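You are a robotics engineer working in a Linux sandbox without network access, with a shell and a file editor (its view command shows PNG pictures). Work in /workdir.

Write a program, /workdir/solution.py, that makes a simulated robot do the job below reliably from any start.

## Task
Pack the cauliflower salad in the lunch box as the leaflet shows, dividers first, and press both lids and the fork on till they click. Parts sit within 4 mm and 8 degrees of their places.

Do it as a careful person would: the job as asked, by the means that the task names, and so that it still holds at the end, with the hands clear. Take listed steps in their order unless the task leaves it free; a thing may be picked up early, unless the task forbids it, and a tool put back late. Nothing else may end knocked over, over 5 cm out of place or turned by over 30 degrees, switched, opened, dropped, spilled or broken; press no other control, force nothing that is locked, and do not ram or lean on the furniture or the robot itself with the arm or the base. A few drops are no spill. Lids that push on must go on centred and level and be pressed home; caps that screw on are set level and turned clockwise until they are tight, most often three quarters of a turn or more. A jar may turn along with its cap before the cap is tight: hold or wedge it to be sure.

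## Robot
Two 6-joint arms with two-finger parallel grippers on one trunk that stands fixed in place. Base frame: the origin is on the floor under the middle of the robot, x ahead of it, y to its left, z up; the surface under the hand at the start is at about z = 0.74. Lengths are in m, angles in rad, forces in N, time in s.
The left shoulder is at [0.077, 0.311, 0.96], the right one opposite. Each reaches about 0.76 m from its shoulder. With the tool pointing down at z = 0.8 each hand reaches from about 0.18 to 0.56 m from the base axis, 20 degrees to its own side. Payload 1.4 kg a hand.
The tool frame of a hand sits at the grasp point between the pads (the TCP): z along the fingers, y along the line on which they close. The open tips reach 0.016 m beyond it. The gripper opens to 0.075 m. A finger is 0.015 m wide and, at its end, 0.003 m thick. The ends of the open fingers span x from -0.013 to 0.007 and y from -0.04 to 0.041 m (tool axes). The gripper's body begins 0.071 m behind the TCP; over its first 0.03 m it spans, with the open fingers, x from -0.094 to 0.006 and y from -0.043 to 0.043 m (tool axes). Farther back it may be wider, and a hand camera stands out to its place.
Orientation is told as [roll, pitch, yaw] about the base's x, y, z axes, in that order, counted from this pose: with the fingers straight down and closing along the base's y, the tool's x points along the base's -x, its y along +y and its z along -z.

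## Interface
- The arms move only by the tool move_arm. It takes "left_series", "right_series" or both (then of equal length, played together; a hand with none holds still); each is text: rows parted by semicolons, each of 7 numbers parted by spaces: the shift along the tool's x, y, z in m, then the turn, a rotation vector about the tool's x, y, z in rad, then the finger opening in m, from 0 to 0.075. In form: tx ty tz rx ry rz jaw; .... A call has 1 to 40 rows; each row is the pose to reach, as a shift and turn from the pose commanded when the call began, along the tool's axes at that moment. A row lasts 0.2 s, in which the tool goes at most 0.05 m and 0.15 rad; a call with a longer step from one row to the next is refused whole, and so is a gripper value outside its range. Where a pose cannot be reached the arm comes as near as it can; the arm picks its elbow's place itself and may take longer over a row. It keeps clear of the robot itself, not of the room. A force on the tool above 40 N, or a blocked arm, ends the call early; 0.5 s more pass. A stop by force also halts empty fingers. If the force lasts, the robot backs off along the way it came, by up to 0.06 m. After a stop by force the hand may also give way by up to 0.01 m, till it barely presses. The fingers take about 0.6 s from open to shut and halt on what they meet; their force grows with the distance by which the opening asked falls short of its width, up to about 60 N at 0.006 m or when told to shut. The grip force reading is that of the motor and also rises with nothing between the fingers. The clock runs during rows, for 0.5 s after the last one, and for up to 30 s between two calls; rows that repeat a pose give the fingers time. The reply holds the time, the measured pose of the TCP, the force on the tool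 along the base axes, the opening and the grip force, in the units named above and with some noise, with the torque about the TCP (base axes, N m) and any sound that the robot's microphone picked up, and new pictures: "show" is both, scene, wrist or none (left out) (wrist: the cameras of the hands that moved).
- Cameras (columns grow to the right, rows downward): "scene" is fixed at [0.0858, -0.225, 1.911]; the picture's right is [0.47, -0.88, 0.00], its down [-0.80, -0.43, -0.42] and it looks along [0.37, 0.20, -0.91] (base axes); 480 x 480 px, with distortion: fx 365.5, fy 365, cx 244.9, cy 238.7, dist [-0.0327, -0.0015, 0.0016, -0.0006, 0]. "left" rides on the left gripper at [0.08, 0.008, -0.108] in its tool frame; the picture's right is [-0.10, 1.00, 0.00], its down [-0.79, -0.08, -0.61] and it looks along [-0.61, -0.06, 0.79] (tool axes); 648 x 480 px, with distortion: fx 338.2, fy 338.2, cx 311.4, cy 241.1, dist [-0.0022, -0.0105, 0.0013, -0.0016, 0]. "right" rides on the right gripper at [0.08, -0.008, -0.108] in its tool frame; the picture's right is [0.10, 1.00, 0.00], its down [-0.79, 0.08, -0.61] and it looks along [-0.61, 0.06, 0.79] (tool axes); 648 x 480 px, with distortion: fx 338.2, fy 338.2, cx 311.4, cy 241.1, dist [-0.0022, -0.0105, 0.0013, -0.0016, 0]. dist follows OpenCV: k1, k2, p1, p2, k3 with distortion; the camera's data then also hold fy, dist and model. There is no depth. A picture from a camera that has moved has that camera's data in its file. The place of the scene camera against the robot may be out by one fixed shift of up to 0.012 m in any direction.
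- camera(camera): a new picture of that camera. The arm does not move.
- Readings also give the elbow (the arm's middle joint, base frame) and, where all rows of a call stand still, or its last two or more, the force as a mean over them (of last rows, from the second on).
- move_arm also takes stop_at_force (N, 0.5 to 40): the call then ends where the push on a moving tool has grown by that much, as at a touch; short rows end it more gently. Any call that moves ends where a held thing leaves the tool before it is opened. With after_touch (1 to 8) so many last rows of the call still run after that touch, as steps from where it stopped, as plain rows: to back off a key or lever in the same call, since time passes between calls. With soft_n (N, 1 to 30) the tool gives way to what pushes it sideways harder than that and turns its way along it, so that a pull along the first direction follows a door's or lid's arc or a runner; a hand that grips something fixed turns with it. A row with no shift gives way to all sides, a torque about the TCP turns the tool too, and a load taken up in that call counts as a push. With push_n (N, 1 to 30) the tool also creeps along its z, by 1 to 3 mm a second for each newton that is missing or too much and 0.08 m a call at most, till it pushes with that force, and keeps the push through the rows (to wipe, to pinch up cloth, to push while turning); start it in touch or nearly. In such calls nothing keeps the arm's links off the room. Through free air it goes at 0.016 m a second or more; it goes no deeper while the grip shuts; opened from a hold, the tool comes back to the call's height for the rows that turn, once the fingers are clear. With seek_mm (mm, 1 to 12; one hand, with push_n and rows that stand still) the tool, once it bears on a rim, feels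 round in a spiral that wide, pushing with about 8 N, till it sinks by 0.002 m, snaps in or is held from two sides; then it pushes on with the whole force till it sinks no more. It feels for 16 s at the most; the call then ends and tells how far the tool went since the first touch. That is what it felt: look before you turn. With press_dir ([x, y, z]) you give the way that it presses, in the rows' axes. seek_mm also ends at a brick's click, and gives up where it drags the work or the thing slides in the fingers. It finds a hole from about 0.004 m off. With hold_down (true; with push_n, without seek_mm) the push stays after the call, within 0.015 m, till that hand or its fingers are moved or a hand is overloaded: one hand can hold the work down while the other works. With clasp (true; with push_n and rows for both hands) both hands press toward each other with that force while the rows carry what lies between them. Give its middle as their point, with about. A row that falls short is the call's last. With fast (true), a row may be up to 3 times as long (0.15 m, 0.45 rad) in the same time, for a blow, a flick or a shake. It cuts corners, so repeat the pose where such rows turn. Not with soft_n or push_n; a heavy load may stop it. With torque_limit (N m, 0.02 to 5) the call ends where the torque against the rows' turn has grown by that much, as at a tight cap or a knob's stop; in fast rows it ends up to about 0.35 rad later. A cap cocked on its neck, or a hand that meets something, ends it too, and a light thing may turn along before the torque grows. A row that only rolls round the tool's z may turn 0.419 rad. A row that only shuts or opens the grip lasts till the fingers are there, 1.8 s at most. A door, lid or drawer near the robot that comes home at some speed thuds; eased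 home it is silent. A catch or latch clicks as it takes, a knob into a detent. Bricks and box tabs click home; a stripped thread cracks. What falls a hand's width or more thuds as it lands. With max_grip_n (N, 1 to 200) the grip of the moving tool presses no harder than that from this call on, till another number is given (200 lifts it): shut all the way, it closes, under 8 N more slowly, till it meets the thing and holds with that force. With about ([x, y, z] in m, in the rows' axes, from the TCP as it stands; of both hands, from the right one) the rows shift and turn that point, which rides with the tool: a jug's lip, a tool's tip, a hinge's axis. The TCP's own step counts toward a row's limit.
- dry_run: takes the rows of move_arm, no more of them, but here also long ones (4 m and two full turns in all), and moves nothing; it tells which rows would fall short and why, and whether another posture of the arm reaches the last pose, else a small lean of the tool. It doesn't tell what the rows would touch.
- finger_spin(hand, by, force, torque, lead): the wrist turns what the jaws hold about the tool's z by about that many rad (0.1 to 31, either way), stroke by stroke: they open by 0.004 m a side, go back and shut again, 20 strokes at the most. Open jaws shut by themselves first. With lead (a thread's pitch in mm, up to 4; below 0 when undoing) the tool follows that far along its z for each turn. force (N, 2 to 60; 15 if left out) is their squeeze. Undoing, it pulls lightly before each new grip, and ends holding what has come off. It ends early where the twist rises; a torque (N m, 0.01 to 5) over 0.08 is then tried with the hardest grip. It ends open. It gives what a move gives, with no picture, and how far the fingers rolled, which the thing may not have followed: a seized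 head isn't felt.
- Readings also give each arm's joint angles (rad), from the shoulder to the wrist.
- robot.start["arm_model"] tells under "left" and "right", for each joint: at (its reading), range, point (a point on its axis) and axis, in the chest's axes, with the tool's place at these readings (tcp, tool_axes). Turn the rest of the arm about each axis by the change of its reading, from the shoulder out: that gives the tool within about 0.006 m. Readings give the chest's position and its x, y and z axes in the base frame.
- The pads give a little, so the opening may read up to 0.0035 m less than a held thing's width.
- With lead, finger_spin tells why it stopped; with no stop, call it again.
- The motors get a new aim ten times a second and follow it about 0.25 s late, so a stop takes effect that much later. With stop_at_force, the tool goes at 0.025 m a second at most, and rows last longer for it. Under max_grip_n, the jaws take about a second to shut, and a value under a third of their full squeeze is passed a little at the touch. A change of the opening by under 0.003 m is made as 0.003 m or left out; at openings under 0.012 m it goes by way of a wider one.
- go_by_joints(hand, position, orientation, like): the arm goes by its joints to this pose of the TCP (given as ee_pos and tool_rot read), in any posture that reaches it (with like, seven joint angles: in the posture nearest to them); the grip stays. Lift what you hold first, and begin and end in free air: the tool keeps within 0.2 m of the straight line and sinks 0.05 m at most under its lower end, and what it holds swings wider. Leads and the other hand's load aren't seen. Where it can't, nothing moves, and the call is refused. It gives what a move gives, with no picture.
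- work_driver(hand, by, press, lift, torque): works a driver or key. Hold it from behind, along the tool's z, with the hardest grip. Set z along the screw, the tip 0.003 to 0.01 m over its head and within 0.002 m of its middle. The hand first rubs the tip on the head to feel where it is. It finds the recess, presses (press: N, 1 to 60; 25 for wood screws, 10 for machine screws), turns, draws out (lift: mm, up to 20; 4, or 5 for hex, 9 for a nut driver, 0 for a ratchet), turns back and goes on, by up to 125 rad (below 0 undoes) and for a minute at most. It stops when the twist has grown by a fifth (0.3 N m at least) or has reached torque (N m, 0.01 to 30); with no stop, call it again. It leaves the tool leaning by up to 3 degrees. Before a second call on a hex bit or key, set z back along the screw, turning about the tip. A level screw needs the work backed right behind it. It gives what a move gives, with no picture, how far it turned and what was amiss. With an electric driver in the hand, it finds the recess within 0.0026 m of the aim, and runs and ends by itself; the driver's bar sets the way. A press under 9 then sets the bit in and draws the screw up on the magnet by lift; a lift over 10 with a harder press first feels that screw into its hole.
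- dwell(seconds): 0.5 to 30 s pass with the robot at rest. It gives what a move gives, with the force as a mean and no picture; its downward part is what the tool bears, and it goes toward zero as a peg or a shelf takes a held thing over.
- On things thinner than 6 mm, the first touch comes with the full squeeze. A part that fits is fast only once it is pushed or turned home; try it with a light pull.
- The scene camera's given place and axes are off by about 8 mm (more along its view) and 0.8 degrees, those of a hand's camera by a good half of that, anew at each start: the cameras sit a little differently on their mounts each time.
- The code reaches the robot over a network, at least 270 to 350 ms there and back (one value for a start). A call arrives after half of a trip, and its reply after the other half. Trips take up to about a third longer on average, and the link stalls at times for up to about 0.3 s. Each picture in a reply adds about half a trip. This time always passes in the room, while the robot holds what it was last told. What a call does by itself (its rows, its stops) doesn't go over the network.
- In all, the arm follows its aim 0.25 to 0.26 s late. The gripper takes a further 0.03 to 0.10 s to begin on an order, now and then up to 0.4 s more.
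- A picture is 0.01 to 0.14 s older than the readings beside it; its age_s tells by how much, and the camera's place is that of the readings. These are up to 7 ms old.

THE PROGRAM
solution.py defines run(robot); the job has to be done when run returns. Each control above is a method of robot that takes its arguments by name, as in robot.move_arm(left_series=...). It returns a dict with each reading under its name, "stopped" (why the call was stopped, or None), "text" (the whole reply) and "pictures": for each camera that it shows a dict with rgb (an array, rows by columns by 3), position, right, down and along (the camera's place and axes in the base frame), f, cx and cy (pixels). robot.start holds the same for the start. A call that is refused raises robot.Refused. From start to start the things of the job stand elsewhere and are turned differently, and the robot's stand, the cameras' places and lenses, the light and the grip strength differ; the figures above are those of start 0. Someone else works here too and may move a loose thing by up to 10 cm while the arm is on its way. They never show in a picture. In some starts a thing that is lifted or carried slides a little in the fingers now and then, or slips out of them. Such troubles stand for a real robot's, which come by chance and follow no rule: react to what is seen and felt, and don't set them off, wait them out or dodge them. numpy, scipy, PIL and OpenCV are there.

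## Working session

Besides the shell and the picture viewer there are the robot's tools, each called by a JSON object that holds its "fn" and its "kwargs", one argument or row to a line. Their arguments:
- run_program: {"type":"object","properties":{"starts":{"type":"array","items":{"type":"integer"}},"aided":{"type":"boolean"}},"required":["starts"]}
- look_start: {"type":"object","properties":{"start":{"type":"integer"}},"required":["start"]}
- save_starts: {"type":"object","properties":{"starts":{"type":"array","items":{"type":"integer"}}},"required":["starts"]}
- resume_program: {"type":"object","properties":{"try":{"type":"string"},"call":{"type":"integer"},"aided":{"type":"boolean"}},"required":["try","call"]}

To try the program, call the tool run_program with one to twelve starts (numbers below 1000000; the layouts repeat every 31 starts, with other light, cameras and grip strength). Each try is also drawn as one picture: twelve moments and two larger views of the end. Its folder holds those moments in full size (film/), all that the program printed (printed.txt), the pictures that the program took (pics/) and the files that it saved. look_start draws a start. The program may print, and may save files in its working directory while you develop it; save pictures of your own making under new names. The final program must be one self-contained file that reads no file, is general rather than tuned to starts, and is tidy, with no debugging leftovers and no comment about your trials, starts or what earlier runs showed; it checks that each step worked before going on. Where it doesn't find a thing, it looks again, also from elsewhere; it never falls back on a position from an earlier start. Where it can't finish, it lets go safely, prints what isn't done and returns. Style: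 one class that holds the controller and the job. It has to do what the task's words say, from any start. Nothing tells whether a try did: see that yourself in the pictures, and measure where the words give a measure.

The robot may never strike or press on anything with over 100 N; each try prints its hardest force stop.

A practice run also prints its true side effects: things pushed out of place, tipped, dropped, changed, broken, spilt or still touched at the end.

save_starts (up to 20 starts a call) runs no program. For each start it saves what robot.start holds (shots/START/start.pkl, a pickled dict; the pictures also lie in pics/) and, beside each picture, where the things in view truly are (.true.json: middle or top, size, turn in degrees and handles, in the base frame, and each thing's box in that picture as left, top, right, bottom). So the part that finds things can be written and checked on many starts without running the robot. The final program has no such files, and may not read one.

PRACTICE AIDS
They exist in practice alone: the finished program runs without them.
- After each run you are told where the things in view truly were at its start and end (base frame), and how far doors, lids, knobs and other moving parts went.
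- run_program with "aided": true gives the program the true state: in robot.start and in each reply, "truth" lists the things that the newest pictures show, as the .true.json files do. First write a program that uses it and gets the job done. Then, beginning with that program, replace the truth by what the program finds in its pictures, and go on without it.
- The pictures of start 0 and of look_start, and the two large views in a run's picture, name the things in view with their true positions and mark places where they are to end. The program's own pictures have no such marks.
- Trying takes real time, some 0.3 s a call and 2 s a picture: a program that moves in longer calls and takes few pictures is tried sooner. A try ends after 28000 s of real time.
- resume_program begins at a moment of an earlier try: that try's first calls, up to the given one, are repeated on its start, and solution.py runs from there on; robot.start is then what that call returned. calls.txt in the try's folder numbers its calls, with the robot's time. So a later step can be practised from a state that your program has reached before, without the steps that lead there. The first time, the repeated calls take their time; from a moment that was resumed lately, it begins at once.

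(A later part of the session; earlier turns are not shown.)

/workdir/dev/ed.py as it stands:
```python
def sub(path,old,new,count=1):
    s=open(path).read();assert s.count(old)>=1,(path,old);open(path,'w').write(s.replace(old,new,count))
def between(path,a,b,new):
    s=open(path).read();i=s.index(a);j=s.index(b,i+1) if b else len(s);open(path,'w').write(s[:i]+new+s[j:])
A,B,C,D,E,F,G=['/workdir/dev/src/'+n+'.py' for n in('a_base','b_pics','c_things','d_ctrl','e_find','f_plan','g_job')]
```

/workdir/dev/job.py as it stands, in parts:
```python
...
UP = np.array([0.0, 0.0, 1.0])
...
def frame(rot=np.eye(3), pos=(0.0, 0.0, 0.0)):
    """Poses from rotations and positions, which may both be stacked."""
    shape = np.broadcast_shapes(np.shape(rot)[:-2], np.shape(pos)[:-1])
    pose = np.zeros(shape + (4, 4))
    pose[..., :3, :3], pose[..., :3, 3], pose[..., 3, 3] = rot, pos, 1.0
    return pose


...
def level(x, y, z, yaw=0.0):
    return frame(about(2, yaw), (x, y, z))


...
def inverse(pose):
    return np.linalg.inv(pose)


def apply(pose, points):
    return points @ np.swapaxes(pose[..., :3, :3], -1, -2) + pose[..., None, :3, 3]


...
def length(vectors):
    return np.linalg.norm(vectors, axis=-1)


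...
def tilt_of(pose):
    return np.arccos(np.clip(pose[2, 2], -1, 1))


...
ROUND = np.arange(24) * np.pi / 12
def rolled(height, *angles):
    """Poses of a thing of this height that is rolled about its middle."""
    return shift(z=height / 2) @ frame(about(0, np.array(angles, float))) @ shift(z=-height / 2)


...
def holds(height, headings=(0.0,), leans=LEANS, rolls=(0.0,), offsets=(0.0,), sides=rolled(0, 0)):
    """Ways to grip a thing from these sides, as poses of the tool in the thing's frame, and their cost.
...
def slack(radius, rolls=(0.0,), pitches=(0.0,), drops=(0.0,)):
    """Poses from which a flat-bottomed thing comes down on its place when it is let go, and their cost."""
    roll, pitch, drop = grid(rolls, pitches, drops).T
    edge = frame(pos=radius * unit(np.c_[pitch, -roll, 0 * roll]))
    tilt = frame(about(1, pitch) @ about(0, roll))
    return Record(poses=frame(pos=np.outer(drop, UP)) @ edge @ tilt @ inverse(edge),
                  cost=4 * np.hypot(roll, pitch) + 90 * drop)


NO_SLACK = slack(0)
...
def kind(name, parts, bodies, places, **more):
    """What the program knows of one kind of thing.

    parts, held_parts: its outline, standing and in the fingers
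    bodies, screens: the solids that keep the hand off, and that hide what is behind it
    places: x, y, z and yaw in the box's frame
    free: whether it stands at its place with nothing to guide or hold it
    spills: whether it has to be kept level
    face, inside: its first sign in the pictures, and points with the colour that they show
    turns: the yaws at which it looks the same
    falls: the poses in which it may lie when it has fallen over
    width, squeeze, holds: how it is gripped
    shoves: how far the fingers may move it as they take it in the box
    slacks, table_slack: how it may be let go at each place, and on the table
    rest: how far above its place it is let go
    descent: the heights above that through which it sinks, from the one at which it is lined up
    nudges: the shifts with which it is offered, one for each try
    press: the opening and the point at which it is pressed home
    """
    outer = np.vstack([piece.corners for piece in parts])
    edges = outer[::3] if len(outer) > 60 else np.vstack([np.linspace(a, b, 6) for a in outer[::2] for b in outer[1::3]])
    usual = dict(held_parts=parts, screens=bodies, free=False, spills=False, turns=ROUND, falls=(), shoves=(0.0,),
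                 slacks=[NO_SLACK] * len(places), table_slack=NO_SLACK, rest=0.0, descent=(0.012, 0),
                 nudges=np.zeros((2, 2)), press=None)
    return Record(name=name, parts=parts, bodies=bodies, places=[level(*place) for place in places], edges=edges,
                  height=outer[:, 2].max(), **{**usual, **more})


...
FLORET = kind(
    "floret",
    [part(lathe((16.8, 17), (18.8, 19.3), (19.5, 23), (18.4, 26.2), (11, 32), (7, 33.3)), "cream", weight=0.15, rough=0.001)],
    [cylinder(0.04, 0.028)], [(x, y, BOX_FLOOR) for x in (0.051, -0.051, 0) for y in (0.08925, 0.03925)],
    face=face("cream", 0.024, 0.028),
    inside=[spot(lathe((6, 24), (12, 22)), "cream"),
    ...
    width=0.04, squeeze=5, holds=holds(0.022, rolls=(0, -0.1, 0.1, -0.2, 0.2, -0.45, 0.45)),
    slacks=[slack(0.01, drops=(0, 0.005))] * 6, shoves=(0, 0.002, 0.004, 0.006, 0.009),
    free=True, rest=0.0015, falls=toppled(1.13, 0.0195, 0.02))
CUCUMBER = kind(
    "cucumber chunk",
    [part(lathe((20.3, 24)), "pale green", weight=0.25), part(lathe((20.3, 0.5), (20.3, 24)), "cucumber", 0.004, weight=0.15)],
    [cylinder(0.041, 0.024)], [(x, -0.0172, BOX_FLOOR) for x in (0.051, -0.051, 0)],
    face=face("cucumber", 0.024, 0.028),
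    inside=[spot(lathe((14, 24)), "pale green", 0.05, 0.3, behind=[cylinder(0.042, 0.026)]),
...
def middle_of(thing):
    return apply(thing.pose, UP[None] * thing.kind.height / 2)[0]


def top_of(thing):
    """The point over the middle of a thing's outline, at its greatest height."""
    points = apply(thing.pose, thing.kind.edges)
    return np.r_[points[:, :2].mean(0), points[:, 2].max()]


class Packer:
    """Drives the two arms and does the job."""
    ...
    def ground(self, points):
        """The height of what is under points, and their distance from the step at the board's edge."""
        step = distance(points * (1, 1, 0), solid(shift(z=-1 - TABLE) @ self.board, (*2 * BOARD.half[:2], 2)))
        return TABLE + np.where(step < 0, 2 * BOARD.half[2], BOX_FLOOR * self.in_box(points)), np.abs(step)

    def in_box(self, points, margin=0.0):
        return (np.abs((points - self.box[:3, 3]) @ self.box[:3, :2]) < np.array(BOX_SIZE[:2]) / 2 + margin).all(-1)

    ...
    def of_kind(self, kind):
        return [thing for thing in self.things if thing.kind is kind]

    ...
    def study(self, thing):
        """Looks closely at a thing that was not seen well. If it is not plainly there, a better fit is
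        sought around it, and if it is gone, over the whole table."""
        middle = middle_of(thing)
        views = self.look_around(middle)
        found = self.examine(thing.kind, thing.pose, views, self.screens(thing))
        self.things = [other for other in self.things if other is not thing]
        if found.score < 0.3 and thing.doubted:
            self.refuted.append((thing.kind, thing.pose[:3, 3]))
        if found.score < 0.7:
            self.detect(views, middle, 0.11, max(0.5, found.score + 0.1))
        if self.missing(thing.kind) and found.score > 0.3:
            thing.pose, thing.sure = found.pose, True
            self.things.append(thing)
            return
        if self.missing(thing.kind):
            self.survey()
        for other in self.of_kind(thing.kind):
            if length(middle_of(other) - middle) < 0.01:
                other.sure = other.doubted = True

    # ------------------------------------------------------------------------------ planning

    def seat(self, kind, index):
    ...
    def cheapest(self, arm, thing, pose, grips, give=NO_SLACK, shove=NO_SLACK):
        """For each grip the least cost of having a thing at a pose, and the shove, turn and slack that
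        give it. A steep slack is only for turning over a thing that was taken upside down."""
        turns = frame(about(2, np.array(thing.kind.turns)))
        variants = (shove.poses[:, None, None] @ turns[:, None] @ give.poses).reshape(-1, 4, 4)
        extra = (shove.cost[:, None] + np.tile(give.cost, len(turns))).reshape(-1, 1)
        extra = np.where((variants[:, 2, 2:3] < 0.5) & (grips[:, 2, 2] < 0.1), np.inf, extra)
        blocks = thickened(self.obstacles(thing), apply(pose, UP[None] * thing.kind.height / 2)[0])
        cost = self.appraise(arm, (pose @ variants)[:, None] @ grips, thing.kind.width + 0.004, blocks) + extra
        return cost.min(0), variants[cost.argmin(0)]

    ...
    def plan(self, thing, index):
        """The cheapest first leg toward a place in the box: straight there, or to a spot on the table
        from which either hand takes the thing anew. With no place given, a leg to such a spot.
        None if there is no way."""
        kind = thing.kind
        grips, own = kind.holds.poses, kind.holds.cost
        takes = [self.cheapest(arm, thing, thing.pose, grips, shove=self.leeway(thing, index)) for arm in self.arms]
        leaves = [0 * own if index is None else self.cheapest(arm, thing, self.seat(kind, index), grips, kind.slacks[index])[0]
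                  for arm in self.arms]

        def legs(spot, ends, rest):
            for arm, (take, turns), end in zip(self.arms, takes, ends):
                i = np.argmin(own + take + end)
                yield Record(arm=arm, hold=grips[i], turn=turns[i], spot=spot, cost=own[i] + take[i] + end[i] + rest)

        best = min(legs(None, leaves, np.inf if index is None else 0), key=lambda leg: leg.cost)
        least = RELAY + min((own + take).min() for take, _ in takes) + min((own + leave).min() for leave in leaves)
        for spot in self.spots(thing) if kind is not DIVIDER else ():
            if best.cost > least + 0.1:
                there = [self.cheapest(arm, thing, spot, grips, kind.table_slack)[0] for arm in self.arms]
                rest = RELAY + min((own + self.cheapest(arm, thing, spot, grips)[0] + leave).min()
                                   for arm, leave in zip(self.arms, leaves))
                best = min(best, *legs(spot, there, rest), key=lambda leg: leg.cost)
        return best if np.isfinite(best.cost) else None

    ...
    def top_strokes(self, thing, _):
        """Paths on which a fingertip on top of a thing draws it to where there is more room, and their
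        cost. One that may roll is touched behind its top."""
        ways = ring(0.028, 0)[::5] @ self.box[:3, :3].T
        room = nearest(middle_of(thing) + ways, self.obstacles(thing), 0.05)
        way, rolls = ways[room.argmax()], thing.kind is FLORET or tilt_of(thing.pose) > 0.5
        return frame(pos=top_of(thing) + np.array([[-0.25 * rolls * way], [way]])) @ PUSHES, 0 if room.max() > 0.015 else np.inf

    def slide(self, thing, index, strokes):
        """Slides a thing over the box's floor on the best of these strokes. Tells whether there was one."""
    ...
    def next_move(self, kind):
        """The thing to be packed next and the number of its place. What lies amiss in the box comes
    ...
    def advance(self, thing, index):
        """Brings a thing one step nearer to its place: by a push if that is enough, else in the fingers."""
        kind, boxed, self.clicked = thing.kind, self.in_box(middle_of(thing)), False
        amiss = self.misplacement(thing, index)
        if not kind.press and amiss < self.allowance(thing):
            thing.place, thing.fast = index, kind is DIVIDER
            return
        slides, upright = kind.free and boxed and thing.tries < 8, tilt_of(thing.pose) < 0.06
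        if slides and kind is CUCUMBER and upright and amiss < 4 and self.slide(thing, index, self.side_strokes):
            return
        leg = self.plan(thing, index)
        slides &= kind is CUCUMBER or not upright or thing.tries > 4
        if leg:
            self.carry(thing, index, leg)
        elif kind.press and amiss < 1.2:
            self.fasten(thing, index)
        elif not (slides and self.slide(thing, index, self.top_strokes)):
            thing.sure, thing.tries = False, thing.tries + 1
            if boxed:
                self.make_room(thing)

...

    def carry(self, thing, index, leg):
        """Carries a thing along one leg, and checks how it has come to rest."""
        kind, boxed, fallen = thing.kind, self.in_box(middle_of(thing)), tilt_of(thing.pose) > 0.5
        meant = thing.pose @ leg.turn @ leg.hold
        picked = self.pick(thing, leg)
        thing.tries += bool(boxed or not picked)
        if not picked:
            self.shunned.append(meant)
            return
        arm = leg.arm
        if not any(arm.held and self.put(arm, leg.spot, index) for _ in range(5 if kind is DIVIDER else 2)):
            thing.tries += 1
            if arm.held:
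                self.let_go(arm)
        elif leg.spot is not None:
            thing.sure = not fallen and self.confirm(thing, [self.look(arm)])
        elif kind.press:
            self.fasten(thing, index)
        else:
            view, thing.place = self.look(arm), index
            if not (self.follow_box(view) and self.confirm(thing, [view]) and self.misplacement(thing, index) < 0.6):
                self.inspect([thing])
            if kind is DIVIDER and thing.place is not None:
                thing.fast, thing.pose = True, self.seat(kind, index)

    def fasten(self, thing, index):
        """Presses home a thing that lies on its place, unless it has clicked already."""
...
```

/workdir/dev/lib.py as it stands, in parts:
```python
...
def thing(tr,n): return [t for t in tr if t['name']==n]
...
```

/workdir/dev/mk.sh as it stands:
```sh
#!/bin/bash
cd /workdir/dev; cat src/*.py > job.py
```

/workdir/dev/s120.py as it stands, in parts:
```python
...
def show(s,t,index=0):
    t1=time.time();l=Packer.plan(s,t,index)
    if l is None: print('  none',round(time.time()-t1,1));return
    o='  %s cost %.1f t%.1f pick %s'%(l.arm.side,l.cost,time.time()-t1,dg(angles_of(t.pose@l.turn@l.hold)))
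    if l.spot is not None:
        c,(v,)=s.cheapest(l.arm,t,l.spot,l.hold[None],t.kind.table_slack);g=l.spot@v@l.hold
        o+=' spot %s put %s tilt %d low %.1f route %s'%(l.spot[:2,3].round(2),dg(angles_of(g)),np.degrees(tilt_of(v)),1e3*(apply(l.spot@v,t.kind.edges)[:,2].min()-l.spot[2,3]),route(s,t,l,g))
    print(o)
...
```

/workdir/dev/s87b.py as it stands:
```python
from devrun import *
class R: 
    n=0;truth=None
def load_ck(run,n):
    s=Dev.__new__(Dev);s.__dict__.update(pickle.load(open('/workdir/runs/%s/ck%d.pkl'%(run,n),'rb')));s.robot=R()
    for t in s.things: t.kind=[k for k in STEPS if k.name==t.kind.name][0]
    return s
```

View /workdir/runs/042_start14/film.png

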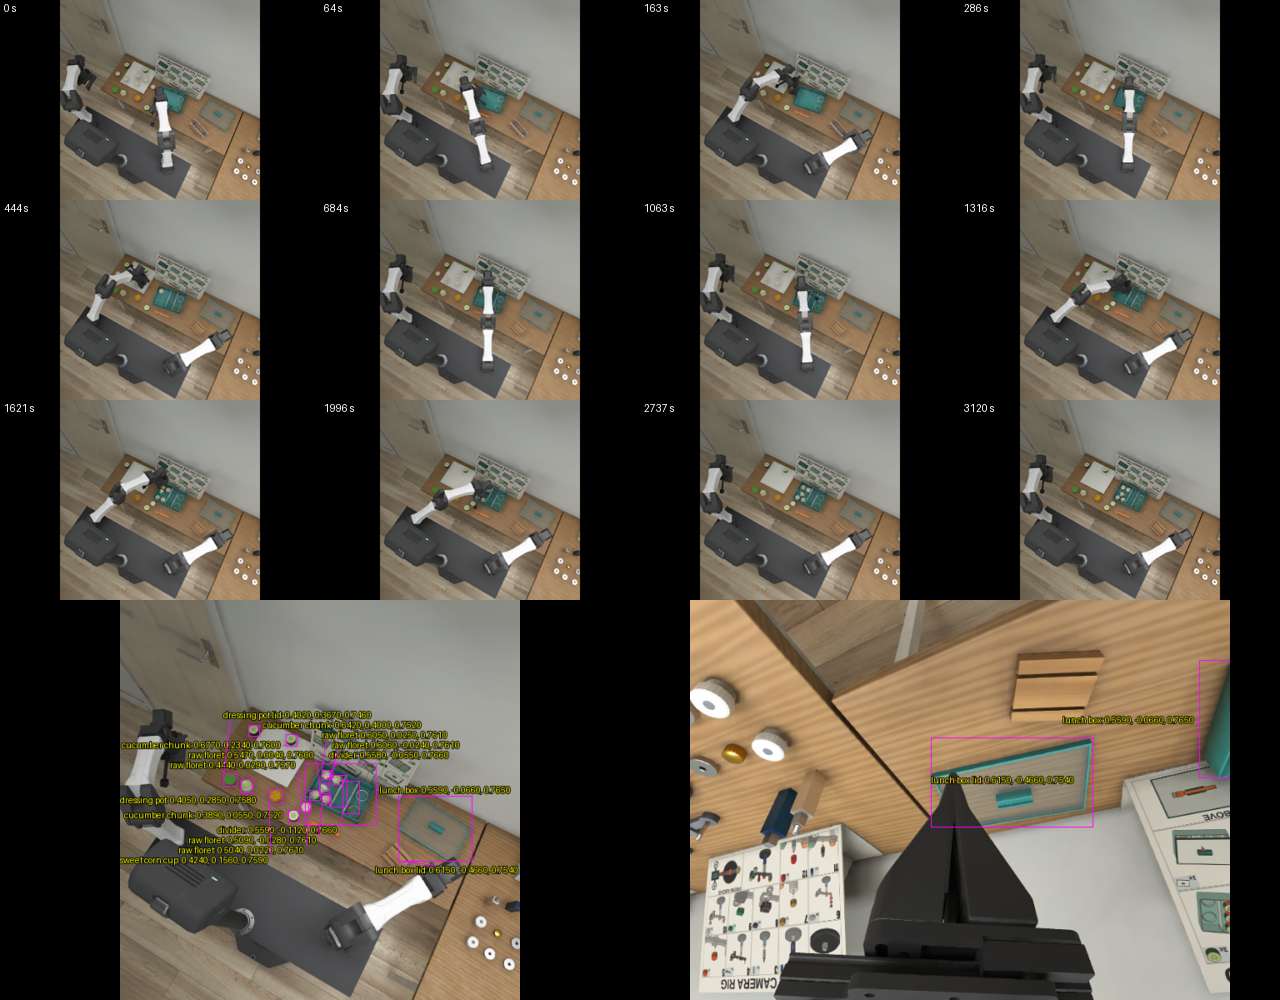

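```bash
cd /workdir/dev; cat > e_.py <<'EOF'
from ed import *
sub(F,'''        extra = np.where((variants[:, 2, 2:3] < 0.5) & (grips[:, 2, 2] < 0.1), np.inf, extra)
''','''        extra = np.where(variants[:, 2, 2:3] < np.minimum(0.6, -grips[:, 2, 2]), np.inf, extra)
''')
sub(F,"A steep slack is only for turning over a thing that was taken upside down.","A steep slack is only for a thing that was taken lying even steeper.")
sub(F,'''        grips, own = kind.holds.poses, kind.holds.cost
''','''        ways = kind.fallen_holds if kind.fallen_holds and has_fallen(thing) else kind.holds
        grips, own = ways.poses, ways.cost
''')
sub(F,"thing.kind is FLORET or tilt_of(thing.pose) > 0.5","thing.kind is FLORET or has_fallen(thing)")
sub(C,'''    width, squeeze, holds: how it is gripped
''','''    width, squeeze, holds, fallen_holds: how it is gripped
''')
sub(C,"turns=ROUND, falls=(), shoves=(0.0,),\n                 slacks=[NO_SLACK] * len(places), table_slack=NO_SLACK, rest=0.0, descent=(0.012, 0),",
      "turns=ROUND, falls=(), fallen_holds=None,\n                 shoves=(0.0,), slacks=[NO_SLACK] * len(places), table_slack=NO_SLACK, rest=0.0, descent=(0.012, 0),")
sub(C,'''    slacks=[slack(0.01, drops=(0, 0.005))] * 6, shoves=(0, 0.002, 0.004, 0.006, 0.009),
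''','''    fallen_holds=holds(0.022, (np.pi / 2,), (0.0,), (0, -0.2, 0.2, -0.45, 0.45), sides=rolled(0.044, *np.linspace(-2, 2, 31))),
    slacks=[slack(0.01, drops=(0, 0.005))] * 6, shoves=(0, 0.002, 0.004, 0.006, 0.009),
    table_slack=slack(0.01, rolls=(0, 1.1, -1.1)),
''')
sub(C,'''def top_of(thing):''','''def has_fallen(thing):
    return tilt_of(thing.pose) > 0.5


def top_of(thing):''')
between(G,'        slides, upright = kind.free','    def carry(','''        pushes = kind is CUCUMBER and boxed and tilt_of(thing.pose) < 0.06 and amiss < 4 and thing.tries < 8
        if pushes and self.slide(thing, index, self.side_strokes):
            return
        leg = self.plan(thing, index)
        if leg:
            self.carry(thing, index, leg)
        elif kind.press and amiss < 1.2:
            self.fasten(thing, index)
        else:
            if boxed and kind.free:
                self.free_up(thing, index)
            thing.sure, thing.tries = False, thing.tries + 1

    def free_up(self, thing, index):
        """Helps the fingers to get at a thing in the box. A neighbour is taken out again, or the thing
        is drawn into the open, which may tip an upright floret and is a last resort for that."""
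        if thing.kind is CUCUMBER and thing.tries < 12 and self.slide(thing, index, self.top_strokes):
            return
        others = [other for other in self.of_kind(thing.kind) if other is not thing and self.in_box(middle_of(other))]
        for other in sorted(others, key=lambda other: length(middle_of(other) - middle_of(thing))):
            leg = length(middle_of(other) - middle_of(thing)) < 0.08 and self.plan(other, None)
            if leg:
                other.place = None
                self.carry(other, None, leg)
                return
        if has_fallen(thing) or thing.tries > 4:
            self.slide(thing, index, self.top_strokes)

''')
sub(G,"self.in_box(middle_of(thing)), tilt_of(thing.pose) > 0.5","self.in_box(middle_of(thing)), has_fallen(thing)")
sub(E,'''        for other in self.of_kind(thing.kind):
            if length(middle_of(other) - middle) < 0.01:
                other.sure = other.doubted = True''','''        for other in self.of_kind(thing.kind):
            away = length(middle_of(other) - middle)
            if away < 0.06 and other.place is None:
                other.tries = max(other.tries, thing.tries)
            if away < 0.01:
                other.sure = other.doubted = True''')
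EOF
python e_.py; ./mk.sh; sed -n '/def advance/,/def carry/p' job.py
cat > s121.py <<'EOF'
from s120 import *
for run,n in (('039_start14',244),('042_start14',266),('042_start14',678),('042_start14',700)):
    s=load_ck(run,n);t=[t for t in s.of_kind(FLORET) if has_fallen(t)][0];_,i=Packer.next_move(s,FLORET);print(run,n,i,[mm(apply(inverse(s.box),middle_of(o)[None])[0][:2]) for o in s.of_kind(FLORET) if s.in_box(middle_of(o))])
    show(s,t,i)
    for o in sorted([o for o in s.of_kind(FLORET) if o is not t and s.in_box(middle_of(o))],key=lambda o:length(middle_of(o)-middle_of(t)))[:3]:
        s.things=[x for x in s.things if x is not o];show(s,t,i)
EOF
OMP_NUM_THREADS=1 timeout 500 python s121.py
```

```text
    def advance(self, thing, index):
        """Brings a thing one step nearer to its place: by a push if that is enough, else in the fingers."""
        kind, boxed, self.clicked = thing.kind, self.in_box(middle_of(thing)), False
        amiss = self.misplacement(thing, index)
        if not kind.press and amiss < self.allowance(thing):
            thing.place, thing.fast = index, kind is DIVIDER
            return
        pushes = kind is CUCUMBER and boxed and tilt_of(thing.pose) < 0.06 and amiss < 4 and thing.tries < 8
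        if pushes and self.slide(thing, index, self.side_strokes):
            return
        leg = self.plan(thing, index)
        if leg:
            self.carry(thing, index, leg)
        elif kind.press and amiss < 1.2:
            self.fasten(thing, index)
        else:
            if boxed and kind.free:
                self.free_up(thing, index)
            thing.sure, thing.tries = False, thing.tries + 1

    def free_up(self, thing, index):
        """Helps the fingers to get at a thing in the box. A neighbour is taken out again, or the thing
        is drawn into the open, which may tip an upright floret and is a last resort for that."""
        if thing.kind is CUCUMBER and thing.tries < 12 and self.slide(thing, index, self.top_strokes):
            return
        others = [other for other in self.of_kind(thing.kind) if other is not thing and self.in_box(middle_of(other))]
        for other in sorted(others, key=lambda other: length(middle_of(other) - middle_of(thing))):
            leg = length(middle_of(other) - middle_of(thing)) < 0.08 and self.plan(other, None)
            if leg:
                other.place = None
                self.carry(other, None, leg)
                return
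        if has_fallen(thing) or thing.tries > 4:
            self.slide(thing, index, self.top_strokes)

    def carry(self, thing, index, leg):
039_start14 244 1 [[48.8, 89.1], [53.7, 34.3]]
  none 0.3
  left cost 17.5 t2.7 pick [4.1, 31.7, -16.8] spot [ 0.38 -0.2 ] put [-75.0, 36.3, -0.0] tilt 63 low 1.1 route True
042_start14 266 1 [[48.8, 89.1], [31.0, 43.0]]
  left cost 14.0 t2.7 pick [-4.1, 30.9, -9.9] spot [0.46 0.08] put [-75.0, 36.3, -11.5] tilt 63 low 1.1 route True
  left cost 12.9 t2.7 pick [-2.9, 23.1, -17.4] spot [0.46 0.08] put [-90.0, 28.6, 11.5] tilt 63 low 1.1 route True
042_start14 678 4 [[48.8, 89.1], [-51.7, 88.9], [49.1, 39.3], [-50.2, 39.2], [11.4, 87.4]]
  right cost 11.0 t2.8 pick [0.2, 25.4, 15.6] spot [ 0.38 -0.2 ] put [90.0, 28.6, 0.0] tilt 63 low 1.1 route True
  right cost 11.0 t2.8 pick [0.2, 25.4, 15.6] spot [ 0.38 -0.2 ] put [90.0, 28.6, 0.0] tilt 63 low 1.1 route True
  right cost 11.0 t2.8 pick [0.2, 25.4, 15.6] spot [ 0.38 -0.2 ] put [90.0, 28.6, 0.0] tilt 63 low 1.1 route True
  right cost 10.2 t2.6 pick [0.2, 25.4, 15.6] spot [ 0.38 -0.2 ] put [90.0, 28.6, 0.0] tilt 63 low 1.1 route True
042_start14 700 4 [[48.8, 89.1], [-51.7, 88.9], [49.1, 39.3], [-50.2, 39.2], [-11.8, 69.0]]
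  right cost 8.8 t2.8 pick [-1.9, 16.7, 16.5] spot [ 0.38 -0.2 ] put [90.0, 21.0, 0.0] tilt 63 low 1.1 route True
  right cost 8.7 t2.8 pick [-1.9, 16.7, 16.5] spot [ 0.38 -0.2 ] put [90.0, 21.0, 0.0] tilt 63 low 1.1 route True
  left cost 8.6 t2.8 pick [-4.2, 31.7, 2.3] spot [ 0.38 -0.2 ] put [-75.0, 36.3, -0.0] tilt 63 low 1.1 route True
  left cost 7.9 t2.8 pick [-4.2, 31.7, 2.3] spot [ 0.38 -0.2 ] put [-75.0, 36.3, -0.0] tilt 63 low 1.1 route True
```

```bash
cd /workdir/dev; cat > s122.py <<'EOF'
from s120 import *
s=load_ck('042_start14',700);t=[t for t in s.of_kind(FLORET) if has_fallen(t)][0]
for xy in ((.38,-.2),(.46,.08),(.62,.3)):
    print(xy)
    for f in FLORET.falls:
        t.pose=level(*xy,s.ground(np.array([*xy,0]))[0])@f;show(s,t,4)
EOF
OMP_NUM_THREADS=1 timeout 500 python s122.py
```

```text
(0.38, -0.2)
  right cost 4.8 t2.9 pick [-0.0, -11.3, -0.0] spot [0.52 0.18] put [15.0, 53.5, 0.0] tilt 0 low 17.0 route True
  right cost 4.3 t2.9 pick [78.6, -33.7, 7.2]
  right cost 2.1 t0.3 pick [90.0, -34.2, -11.5]
  right cost 2.1 t0.3 pick [135.0, -34.2, -11.5]
  right cost 4.0 t2.9 pick [127.8, -30.3, -22.0]
  right cost 3.6 t2.7 pick [-101.4, -33.7, 7.2]
  right cost 2.0 t0.2 pick [-74.7, -32.4, 4.6]
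  right cost 2.3 t0.2 pick [-29.7, -32.4, 4.6]
(0.46, 0.08)
  left cost 7.3 t2.7 pick [-17.4, -7.1, -27.1] spot [0.52 0.18] put [-15.0, 53.5, 0.0] tilt 0 low 17.0 route True
  left cost 4.3 t2.9 pick [32.0, -25.0, -15.0] spot [ 0.38 -0.2 ] put [-90.0, 38.2, 0.0] tilt 0 low 17.0 route True
  left cost 4.2 t2.9 pick [-90.0, 34.2, 0.0] spot [0.5 0.1] put [90.0, -30.6, 0.0] tilt 0 low 17.0 route True
  left cost 4.2 t2.8 pick [-45.0, 34.2, 0.0] spot [0.5 0.1] put [90.0, -30.6, 0.0] tilt 0 low 17.0 route True
  right cost 4.4 t2.8 pick [-15.3, 32.4, 4.6] spot [ 0.38 -0.2 ] put [90.0, -30.6, -11.5] tilt 0 low 17.0 route True
  right cost 4.4 t2.8 pick [45.0, 34.2, 0.0] spot [ 0.38 -0.2 ] put [90.0, -30.6, 0.0] tilt 0 low 17.0 route True
  right cost 4.8 t2.9 pick [103.0, 25.0, -15.0] spot [ 0.38 -0.2 ] put [120.0, -38.2, 0.0] tilt 0 low 17.0 route True
  left cost 8.0 t2.5 pick [-50.4, 4.7, -13.6] spot [0.44 0.08] put [15.0, 5.7, -0.0] tilt 63 low 1.1 route True
(0.62, 0.3)
  left cost 8.3 t2.4 pick [-0.0, 26.9, -0.0] spot [0.44 0.08] put [15.0, 28.6, 0.0] tilt 63 low 1.1 route True
  left cost 8.5 t2.4 pick [43.4, 19.5, -14.4] spot [0.44 0.08] put [15.0, 21.0, 0.0] tilt 63 low 1.1 route True
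  left cost 5.5 t2.4 pick [-72.0, 39.7, 8.1] spot [ 0.38 -0.2 ] put [-150.0, -22.9, 25.8] tilt 0 low 17.0 route True
  left cost 3.7 t0.2 pick [106.0, -27.2, -19.1]
  left cost 4.2 t2.4 pick [-0.0, 34.2, 0.0] spot [0.5 0.1] put [90.0, -30.6, 0.0] tilt 0 low 17.0 route True
  left cost 4.2 t2.5 pick [45.0, 34.2, 0.0] spot [0.5 0.1] put [90.0, -30.6, 0.0] tilt 0 low 17.0 route True
  left cost 5.4 t2.5 pick [-123.6, -33.7, -7.2]
  left cost 8.5 t2.6 pick [-43.4, 19.5, 14.4] spot [0.44 0.08] put [15.0, 21.0, 0.0] tilt 63 low 1.1 route True
```

```bash
cd /workdir/dev; cat > e_.py <<'EOF'
from ed import *
sub(C,'''    return Record(poses=frame(pos=np.outer(drop, UP)) @ edge @ tilt @ inverse(edge),
                  cost=4 * np.hypot(roll, pitch) + 90 * drop)''','''    return Record(poses=frame(pos=np.outer(drop, UP)) @ edge @ tilt @ inverse(edge),
                  cost=4 * np.hypot(roll, pitch) + 10 * (np.hypot(roll, pitch) > 1) + 90 * drop)''')
EOF
python e_.py; ./mk.sh; cat ../solution.py
```

```text
import sys; sys.path.insert(0,'/workdir/dev')
from devrun import *
def run(robot):
    p=only(FLORET).resume(robot,'039_start14',244)
    whole(robot,p)
```

{"fn": "resume_program", "kwargs": {
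  "try": "039_start14",
  "call": 244,
  "aided": true
}}

```text
start 14: the program ran to its end; ended at 2161 s after 646 calls; force stops 0; side effects: none; picture: runs/043_start14/film.png
truly, at the start (base frame, m): lunch box middle [0.536, -0.075, 0.765], turned -81.0 degrees; divider middle [0.415, -0.371, 0.767], turned -111.0 degrees; divider middle [0.456, -0.387, 0.767], turned -111.0 degrees; raw floret middle [0.522, 0.333, 0.765], turned -90.0 degrees; raw floret middle [0.598, 0.185, 0.765], turned 148.0 degrees; raw floret middle [0.534, 0.423, 0.757], turned 25.0 degrees; raw floret middle [0.534, 0.234, 0.765], turned -87.0 degrees; raw floret middle [0.598, 0.257, 0.765], turned 98.0 degrees; raw floret middle [0.57, 0.099, 0.757], turned -4.0 degrees; cucumber chunk middle [0.389, 0.055, 0.752], turned -144.0 degrees; cucumber chunk middle [0.642, 0.4, 0.752], turned -117.0 degrees; cucumber chunk middle [0.677, 0.234, 0.76], turned -44.0 degrees; sweet corn cup middle [0.424, 0.156, 0.759], turned 22.0 degrees; dressing pot middle [0.405, 0.285, 0.758], turned -11.0 degrees; dressing pot lid middle [0.402, 0.367, 0.746], turned 161.0 degrees; lunch box lid middle [0.615, -0.466, 0.754], turned -95.0 degrees
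truly, at the end (base frame, m): lunch box middle [0.541, -0.074, 0.765], turned -83.0 degrees; divider middle [0.539, -0.063, 0.766], turned -173.0 degrees; divider middle [0.547, -0.119, 0.766], turned -173.0 degrees; raw floret middle [0.535, -0.036, 0.761], turned 41.0 degrees; raw floret middle [0.531, 0.014, 0.761], turned -138.0 degrees; raw floret middle [0.48, 0.009, 0.761], turned 91.0 degrees; raw floret middle [0.58, 0.02, 0.761], turned -66.0 degrees; raw floret middle [0.585, -0.031, 0.761], turned -2.0 degrees; raw floret middle [0.486, -0.041, 0.761], turned 79.0 degrees; cucumber chunk middle [0.389, 0.055, 0.752], turned -144.0 degrees; cucumber chunk middle [0.642, 0.4, 0.752], turned -117.0 degrees; cucumber chunk middle [0.677, 0.234, 0.76], turned -44.0 degrees; sweet corn cup middle [0.424, 0.156, 0.759], turned 22.0 degrees; dressing pot middle [0.405, 0.285, 0.758], turned -11.0 degrees; dressing pot lid middle [0.402, 0.367, 0.746], turned 161.0 degrees; lunch box lid middle [0.615, -0.466, 0.754], turned -95.0 degrees
rip sc0.51 seen0.77 w 37.5 d [-0.6, 0.0, -0.3] [0.0, 0.1, -0.0] e[0.6, 0.1, -0.5] t2/2
770   grip sc0.52 seen0.74 w 37.5 d [-0.4, 0.0, -0.2] [0.0, 0.1, -0.0] e[0.4, -0.1, -0.7] t1/1
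776   down [7.6, 3.8, 7.3] [-0.4, -2.8, -0.7] att [97.0, 21.0, -6.0] F [8.0, 4.0, -1.0]
781   PUT FAILED
783   grip sc0.69 seen0.74 w 37.5 d [0.6, 0.0, 0.6] [0.0, -0.0, -0.0] e[0.5, -0.0, -0.9] t0/0
807   down [1.6, -1.3, 4.5] [1.4, 0.4, 0.0] att [97.0, 21.0, -6.0] F [-8.0, -4.0, 1.0]
813   grip sc0.58 seen0.76 w 37.5 d [0.5, -0.0, 0.3] [-0.0, -0.1, 0.0] e[-0.3, -0.2, -3.3] t3/4
818   grip sc0.59 seen0.76 w 37.5 d [-0.8, 0.0, -0.5] [0.0, 0.1, -0.0] e[0.5, -0.3, -0.7] t2/2
823   grip sc0.69 seen0.73 w 37.5 d [0.3, 0.0, 0.2] [0.0, -0.0, -0.0] e[0.3, 0.2, -0.7] t2/3
829   down [9.9, 2.7, 9.8] [0.3, -2.5, -0.1] att [97.0, 21.0, -6.0] F [3.0, 1.0, -1.0]
834   PUT FAILED
836   grip sc0.78 seen0.79 w 37.5 d [0.2, 0.0, 0.2] [0.0, -0.0, -0.0] e[0.7, -0.3, -0.9] t2/2
845   down [5.4, 2.5, 4.8] [0.4, -2.1, -0.2] att [45.0, 21.0, -6.0] F [-5.0, -5.0, 1.0]
847 STUDY floret [0.458 0.08 ]
854   studied [0.87, 0.36, 0.27, 0.27, 0.28, 0.32, 0.32, 0.25, 0.32] e[0.1, -1.0, -0.2] t0/0
854 PICK floret [0.465 0.083] left cost1.2 direct
856   confirm floret 1 sc0.88 seen1.00 d [-0.5, 1.5, -0.0] e[-0.5, 0.6, -0.3] t0/0
865   down [-0.4, 0.5, -1.2] [1.2, -0.1, 0.3] att [-15.0, 30.0, 6.0] F [-1.0, 0.0, 3.0]
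869   grip sc0.62 seen0.60 w 36.2 d [0.2, -0.0, 0.1] [0.0, -0.1, -0.0] e[0.2, 0.7, -0.4] t0/1
878   down [-0.8, 0.5, -0.9] [-0.0, -0.5, -0.5] att [-83.0, 30.0, 6.0] F [-8.0, 5.0, 2.0]
879   let go est[0.0, -0.1, 0.6] t0 F [-4.0, 3.0, 2.0]
882   confirm floret 1 sc0.81 seen1.00 d [-0.5, -0.3, 0.0] est[-0.5, -0.3, 0.0] t0 TRUE[-1.3, -0.8, 0.3] t0
882 INSPECT 6
889   confirm floret 3 sc0.94 seen0.61 d [0.5, 0.1, 0.2] est[0.6, -0.4, 0.2] t0 TRUE[0.3, 0.1, 0.3] t0
889   confirm floret 3 sc0.92 seen0.76 d [0.6, 0.2, 0.1] est[0.3, 0.1, 0.1] t0 TRUE[0.3, 0.4, 0.3] t0
889   confirm floret 3 sc0.94 seen0.96 d [-0.1, -0.4, 0.1] est[-1.8, -1.7, 0.1] t0 TRUE[-2.2, -1.8, 0.3] t0
889   confirm floret 3 sc0.93 seen1.00 d [-0.4, -0.8, 0.2] est[-1.1, -1.4, 0.2] t0 TRUE[-1.1, -0.6, 0.3] t0
889   confirm floret 3 sc0.92 seen1.00 d [-0.7, -1.2, 0.2] est[-0.6, -1.9, 0.2] t0 TRUE[0.6, -0.7, 0.3] t0
889   confirm floret 3 sc0.92 seen1.00 d [-0.6, -0.3, 0.1] est[-1.1, -0.5, 0.1] t0 TRUE[-1.4, -0.8, 0.3] t0
889 DONE floret
Not done: cucumber chunk, corn cup, dressing pot, dressing pot lid, lunch box lid, fork
890 END 1182 77
```

```bash
cd /workdir; grep -v "admit\|grip sc" runs/043_start14/printed.txt | sed 's/seen[0-9.]* d \[[^]]*\] //; s/ \+/ /g; s/studied \[[^]]*\]/studied/' | grep -v "confirm floret 3\|confirm.* e\[" | cut -c1-120 | head -130
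```

```text
244 NO PLAN floret [ 0.569 -0.032 0.755] 67.2
244 PICK floret [0.571 0.021] left cost3.2 [0.46 0.08]
247 confirm floret 1 sc0.90 est[-2.8, 0.7, -0.1] t0 TRUE[-1.6, 0.2, 0.3] t0
257 down [0.5, 0.4, 0.5] [1.2, -0.4, -0.3] att [-81.0, 22.0, 11.0] F [-3.0, 2.0, 2.0]
269 down [0.7, -0.5, 1.4] [-0.5, -0.1, 0.8] att [-120.0, 21.0, 11.0] F [-1.0, 1.0, 2.0]
272 STUDY floret [ 0.568 -0.033]
279 studied est[3.3, -5.1, -0.4] t69 TRUE[6.0, -5.8, -1.7] t66
279 PICK floret [ 0.568 -0.032] left cost27.4 [ 0.38 -0.2 ]
282 confirm floret 1 sc0.73 est[3.0, -5.1, -0.3] t69 TRUE[5.9, -5.7, -1.7] t66
291 down [0.1, -1.0, -0.9] [-1.6, 0.3, -0.8] att [5.0, 29.0, -17.0] F [5.0, -2.0, 4.0]
 ! 293 move_arm ['stopped in row 10 (left hand): the held thing left the tool; the commanded pose is now the measured on
295 PICK FAILED w 0.0
295 STUDY floret [ 0.565 -0.029]
302 studied est[-15.4, 0.7, 47.2] t0 TRUE[4.6, -2.6, -1.7] t65
302 STUDY floret [ 0.57 -0.031]
308 studied est[2.4, -2.4, -1.0] t69 TRUE[4.7, -2.8, -1.7] t65
308 PICK floret [ 0.57 -0.029] left cost30.2 [ 0.38 -0.2 ]
311 confirm floret 1 sc0.59 est[1.4, -3.0, -1.1] t69 TRUE[4.8, -2.9, -1.7] t65
319 down [0.7, -1.2, 1.4] [-1.6, 0.7, -0.6] att [-5.0, 30.0, -13.0] F [-6.0, 3.0, 2.0]
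329 down [-1.5, 0.9, -1.2] [-0.3, 0.5, -0.6] att [-75.0, 36.0, 0.0] F [2.0, -2.0, 3.0]
331 STUDY floret [ 0.378 -0.2 ]
338 studied e[-11.7, 29.0, 1.7] t0/66
338 STUDY floret [ 0.39 -0.214]
344 studied e[0.4, -0.6, 0.5] t64/66
344 PICK floret [0.533 0.236] left cost3.6 direct
355 down [0.3, 0.1, 0.6] [0.0, -0.6, 0.1] att [-105.0, 22.0, 11.0] F [-5.0, 0.0, 2.0]
374 down [-0.1, -0.2, 1.2] [0.0, -0.2, -0.2] att [-82.0, 22.0, 11.0] F [-11.0, 6.0, 1.0]
374 let go est[-0.1, -0.1, 2.7] t0 F [-11.0, 6.0, 1.0]
377 confirm floret 1 sc0.90 est[-0.6, -0.5, 0.0] t0 TRUE[-1.1, 0.1, 0.3] t0
377 PICK floret [0.597 0.257] left cost5.1 direct
388 down [-1.3, 0.1, -0.9] [0.4, -0.6, -0.3] att [30.0, 37.0, 11.0] F [2.0, -1.0, 1.0]
402 down [-1.0, 0.3, -1.4] [-0.1, -0.6, -0.7] att [-68.0, 38.0, 12.0] F [3.0, -1.0, 2.0]
403 let go est[0.1, -0.5, -0.1] t1 F [1.0, 0.0, 3.0]
406 confirm floret 1 sc0.82 est[-1.7, -1.3, 0.0] t0 TRUE[-2.0, -2.0, 0.3] t0
406 PICK floret [0.522 0.333] left cost3.6 direct
415 down [-2.4, -0.5, 0.8] [0.3, 0.4, 0.2] att [-60.0, 30.0, -11.0] F [1.0, 0.0, 2.0]
 ! 430 move_arm ['stopped in row 4 (left hand): the held thing left the tool; the commanded pose is now the measured one
432 down [1.6, -0.5, 1.4] [-0.1, -0.5, 0.2] att [-83.0, 30.0, -11.0] F [0.0, -0.0, 0.0]
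433 PUT FAILED
433 STUDY floret [0.481 0.006]
439 studied est[1.8, -0.9, 7.9] t0 TRUE[-4.0, -29.0, -0.7] t63
439 STUDY floret [ 0.49 -0.009]
446 studied est[-2.7, -28.3, 0.4] t66 TRUE[-4.1, -29.1, -0.7] t63
446 NO PLAN floret [ 0.491 -0.01 0.755] 66.9
446 SLIDE top_strokes est[-2.7, -28.3, 0.4] t66 TRUE[-4.1, -29.1, -0.7] t63
449 confirm floret 1 sc0.89 est[-2.8, -28.3, 0.5] t66 TRUE[-3.9, -28.9, -0.7] t63
458 down [8.2, 1.8, 16.1] [0.5, -1.6, 0.7] att [100.0, 22.0, 0.0] F [7.0, 4.0, -1.0]
460 slid to est[-10.6, -26.6, 0.5] t66
460 STUDY floret [ 0.533 -0.004]
466 studied est[-10.6, -26.6, 0.5] t66 TRUE[-55.1, -29.1, -0.7] t63
466 STUDY floret [ 0.491 -0.011]
472 studied est[-2.5, -28.3, -0.3] t64 TRUE[-4.2, -29.2, -0.7] t63
472 NO PLAN floret [ 0.491 -0.01 0.754] 64.4
472 SLIDE top_strokes est[-2.5, -28.3, -0.3] t64 TRUE[-4.2, -29.2, -0.7] t63
475 confirm floret 1 sc0.88 est[-2.9, -28.2, -0.2] t64 TRUE[-4.0, -29.0, -0.7] t63
486 down [1.7, -2.7, -0.6] [0.1, -0.6, 0.6] att [100.0, 22.0, 0.0] F [-4.0, -1.0, 2.0]
488 slid to est[-10.0, -27.7, -0.1] t64
488 STUDY floret [ 0.533 -0.005]
494 studied est[-23.2, -32.9, -1.1] t61 TRUE[-24.5, -34.8, -0.7] t64
494 PICK floret [ 0.511 -0.008] right cost5.2 [ 0.38 -0.18]
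496 confirm floret 1 sc0.94 est[-22.5, -33.5, -1.2] t61 TRUE[-24.4, -34.8, -0.7] t64
501 HELD UP [10.7, 2.7, 29.5] F [-1.0, 0.0, 2.0]
503 PICK FAILED w 55.6
503 STUDY floret [ 0.51 -0.008]
509 studied est[-24.0, -33.6, -0.6] t57 TRUE[-24.3, -34.8, -0.7] t64
509 PICK floret [ 0.51 -0.009] right cost6.1 [ 0.38 -0.18]
511 confirm floret 1 sc0.93 est[-22.8, -33.8, -0.7] t57 TRUE[-24.4, -34.8, -0.7] t64
521 down [10.5, 2.9, 18.5] [1.4, -1.7, 0.3] att [92.0, 27.0, 1.0] F [-5.0, -2.0, 1.0]
523 PICK FAILED w 58.6
523 STUDY floret [ 0.511 -0.009]
529 studied est[-24.2, -33.9, -0.6] t55 TRUE[-24.6, -35.8, -0.7] t64
529 PICK floret [ 0.509 -0.01 ] right cost7.1 [ 0.38 -0.18]
531 confirm floret 1 sc0.91 est[-23.2, -34.1, -0.6] t55 TRUE[-24.6, -35.8, -0.7] t64
543 down [0.6, -0.4, 0.0] [-0.3, 0.4, 0.1] att [106.0, 17.0, -10.0] F [-6.0, -4.0, 1.0]
556 down [1.7, -2.3, 4.1] [-0.2, 0.6, -1.0] att [120.0, -38.0, -0.0] F [-3.0, -3.0, 5.0]
558 STUDY floret [ 0.378 -0.18 ]
565 studied e[0.5, -0.9, -0.3] t0/0
565 PICK floret [0.533 0.422] left cost4.0 direct
579 down [1.1, -0.5, 0.7] [1.0, 0.1, -0.0] att [-60.0, 22.0, 11.0] F [-5.0, -1.0, 2.0]
600 down [0.7, -0.9, 0.9] [0.3, -1.1, -0.6] att [8.0, 21.0, 11.0] F [6.0, -5.0, -2.0]
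604 let go est[-0.3, 0.5, 1.9] t0 F [2.0, -2.0, -2.0]
607 confirm floret 1 sc0.97 est[-0.3, -0.1, -0.0] t0 TRUE[0.7, 0.6, 0.3] t0
607 PICK floret [0.459 0.079] left cost3.1 direct
616 down [-0.3, 0.2, -0.4] [-0.1, -0.2, 0.3] att [-90.0, 15.0, -11.0] F [2.0, -1.0, 1.0]
642 down [-1.1, 0.8, -1.0] [-0.1, 0.2, 0.1] att [7.0, 15.0, -11.0] F [3.0, -2.0, 4.0]
646 let go est[-0.7, 0.0, 0.1] t0 F [2.0, -0.0, 3.0]
649 confirm floret 1 sc0.94 est[0.1, -0.4, 0.0] t0 TRUE[0.4, 0.2, 0.3] t0
649 PICK floret [ 0.39 -0.215] right cost3.3 [0.46 0.08]
664 down [-0.1, 0.3, -0.0] [0.1, 0.3, 0.2] att [-90.0, -26.0, -0.0] F [-4.0, 2.0, 2.0]
677 down [5.8, 2.8, 5.0] [0.3, -1.2, -0.1] att [-15.0, 38.0, -0.0] F [-6.0, -8.0, 1.0]
679 STUDY floret [0.458 0.08 ]
686 studied e[-0.1, -1.3, -0.1] t0/0
686 PICK floret [0.464 0.081] left cost0.6 direct
698 down [0.2, 0.5, 0.2] [0.3, -0.3, -0.2] att [-120.0, 22.0, 6.0] F [0.0, -1.0, 3.0]
710 down [-0.7, 0.1, -0.0] [-0.6, -0.4, -0.9] att [-83.0, 22.0, 6.0] F [9.0, -5.0, -2.0]
711 let go est[-0.2, 0.2, 1.5] t0 F [8.0, -4.0, -2.0]
714 confirm floret 1 sc0.96 est[0.3, -0.7, 0.1] t0 TRUE[1.2, -0.7, 0.3] t0
714 PICK floret [ 0.374 -0.183] right cost0.8 direct
729 down [2.9, -0.8, 4.2] [-1.0, -1.1, 0.2] att [120.0, 22.0, -6.0] F [2.0, 0.0, -3.0]
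758 down [10.1, 2.9, 11.7] [-0.4, -2.9, -0.3] att [97.0, 21.0, -6.0] F [8.0, 4.0, -0.0]
776 down [7.6, 3.8, 7.3] [-0.4, -2.8, -0.7] att [97.0, 21.0, -6.0] F [8.0, 4.0, -1.0]
781 PUT FAILED
807 down [1.6, -1.3, 4.5] [1.4, 0.4, 0.0] att [97.0, 21.0, -6.0] F [-8.0, -4.0, 1.0]
829 down [9.9, 2.7, 9.8] [0.3, -2.5, -0.1] att [97.0, 21.0, -6.0] F [3.0, 1.0, -1.0]
834 PUT FAILED
845 down [5.4, 2.5, 4.8] [0.4, -2.1, -0.2] att [45.0, 21.0, -6.0] F [-5.0, -5.0, 1.0]
847 STUDY floret [0.458 0.08 ]
854 studied e[0.1, -1.0, -0.2] t0/0
854 PICK floret [0.465 0.083] left cost1.2 direct
865 down [-0.4, 0.5, -1.2] [1.2, -0.1, 0.3] att [-15.0, 30.0, 6.0] F [-1.0, 0.0, 3.0]
878 down [-0.8, 0.5, -0.9] [-0.0, -0.5, -0.5] att [-83.0, 30.0, 6.0] F [-8.0, 5.0, 2.0]
879 let go est[0.0, -0.1, 0.6] t0 F [-4.0, 3.0, 2.0]
882 confirm floret 1 sc0.81 est[-0.5, -0.3, 0.0] t0 TRUE[-1.3, -0.8, 0.3] t0
882 INSPECT 6
889 DONE floret
Not done: cucumber chunk, corn cup, dressing pot, dressing pot lid, lunch box lid, fork
890 END 1182 77
```

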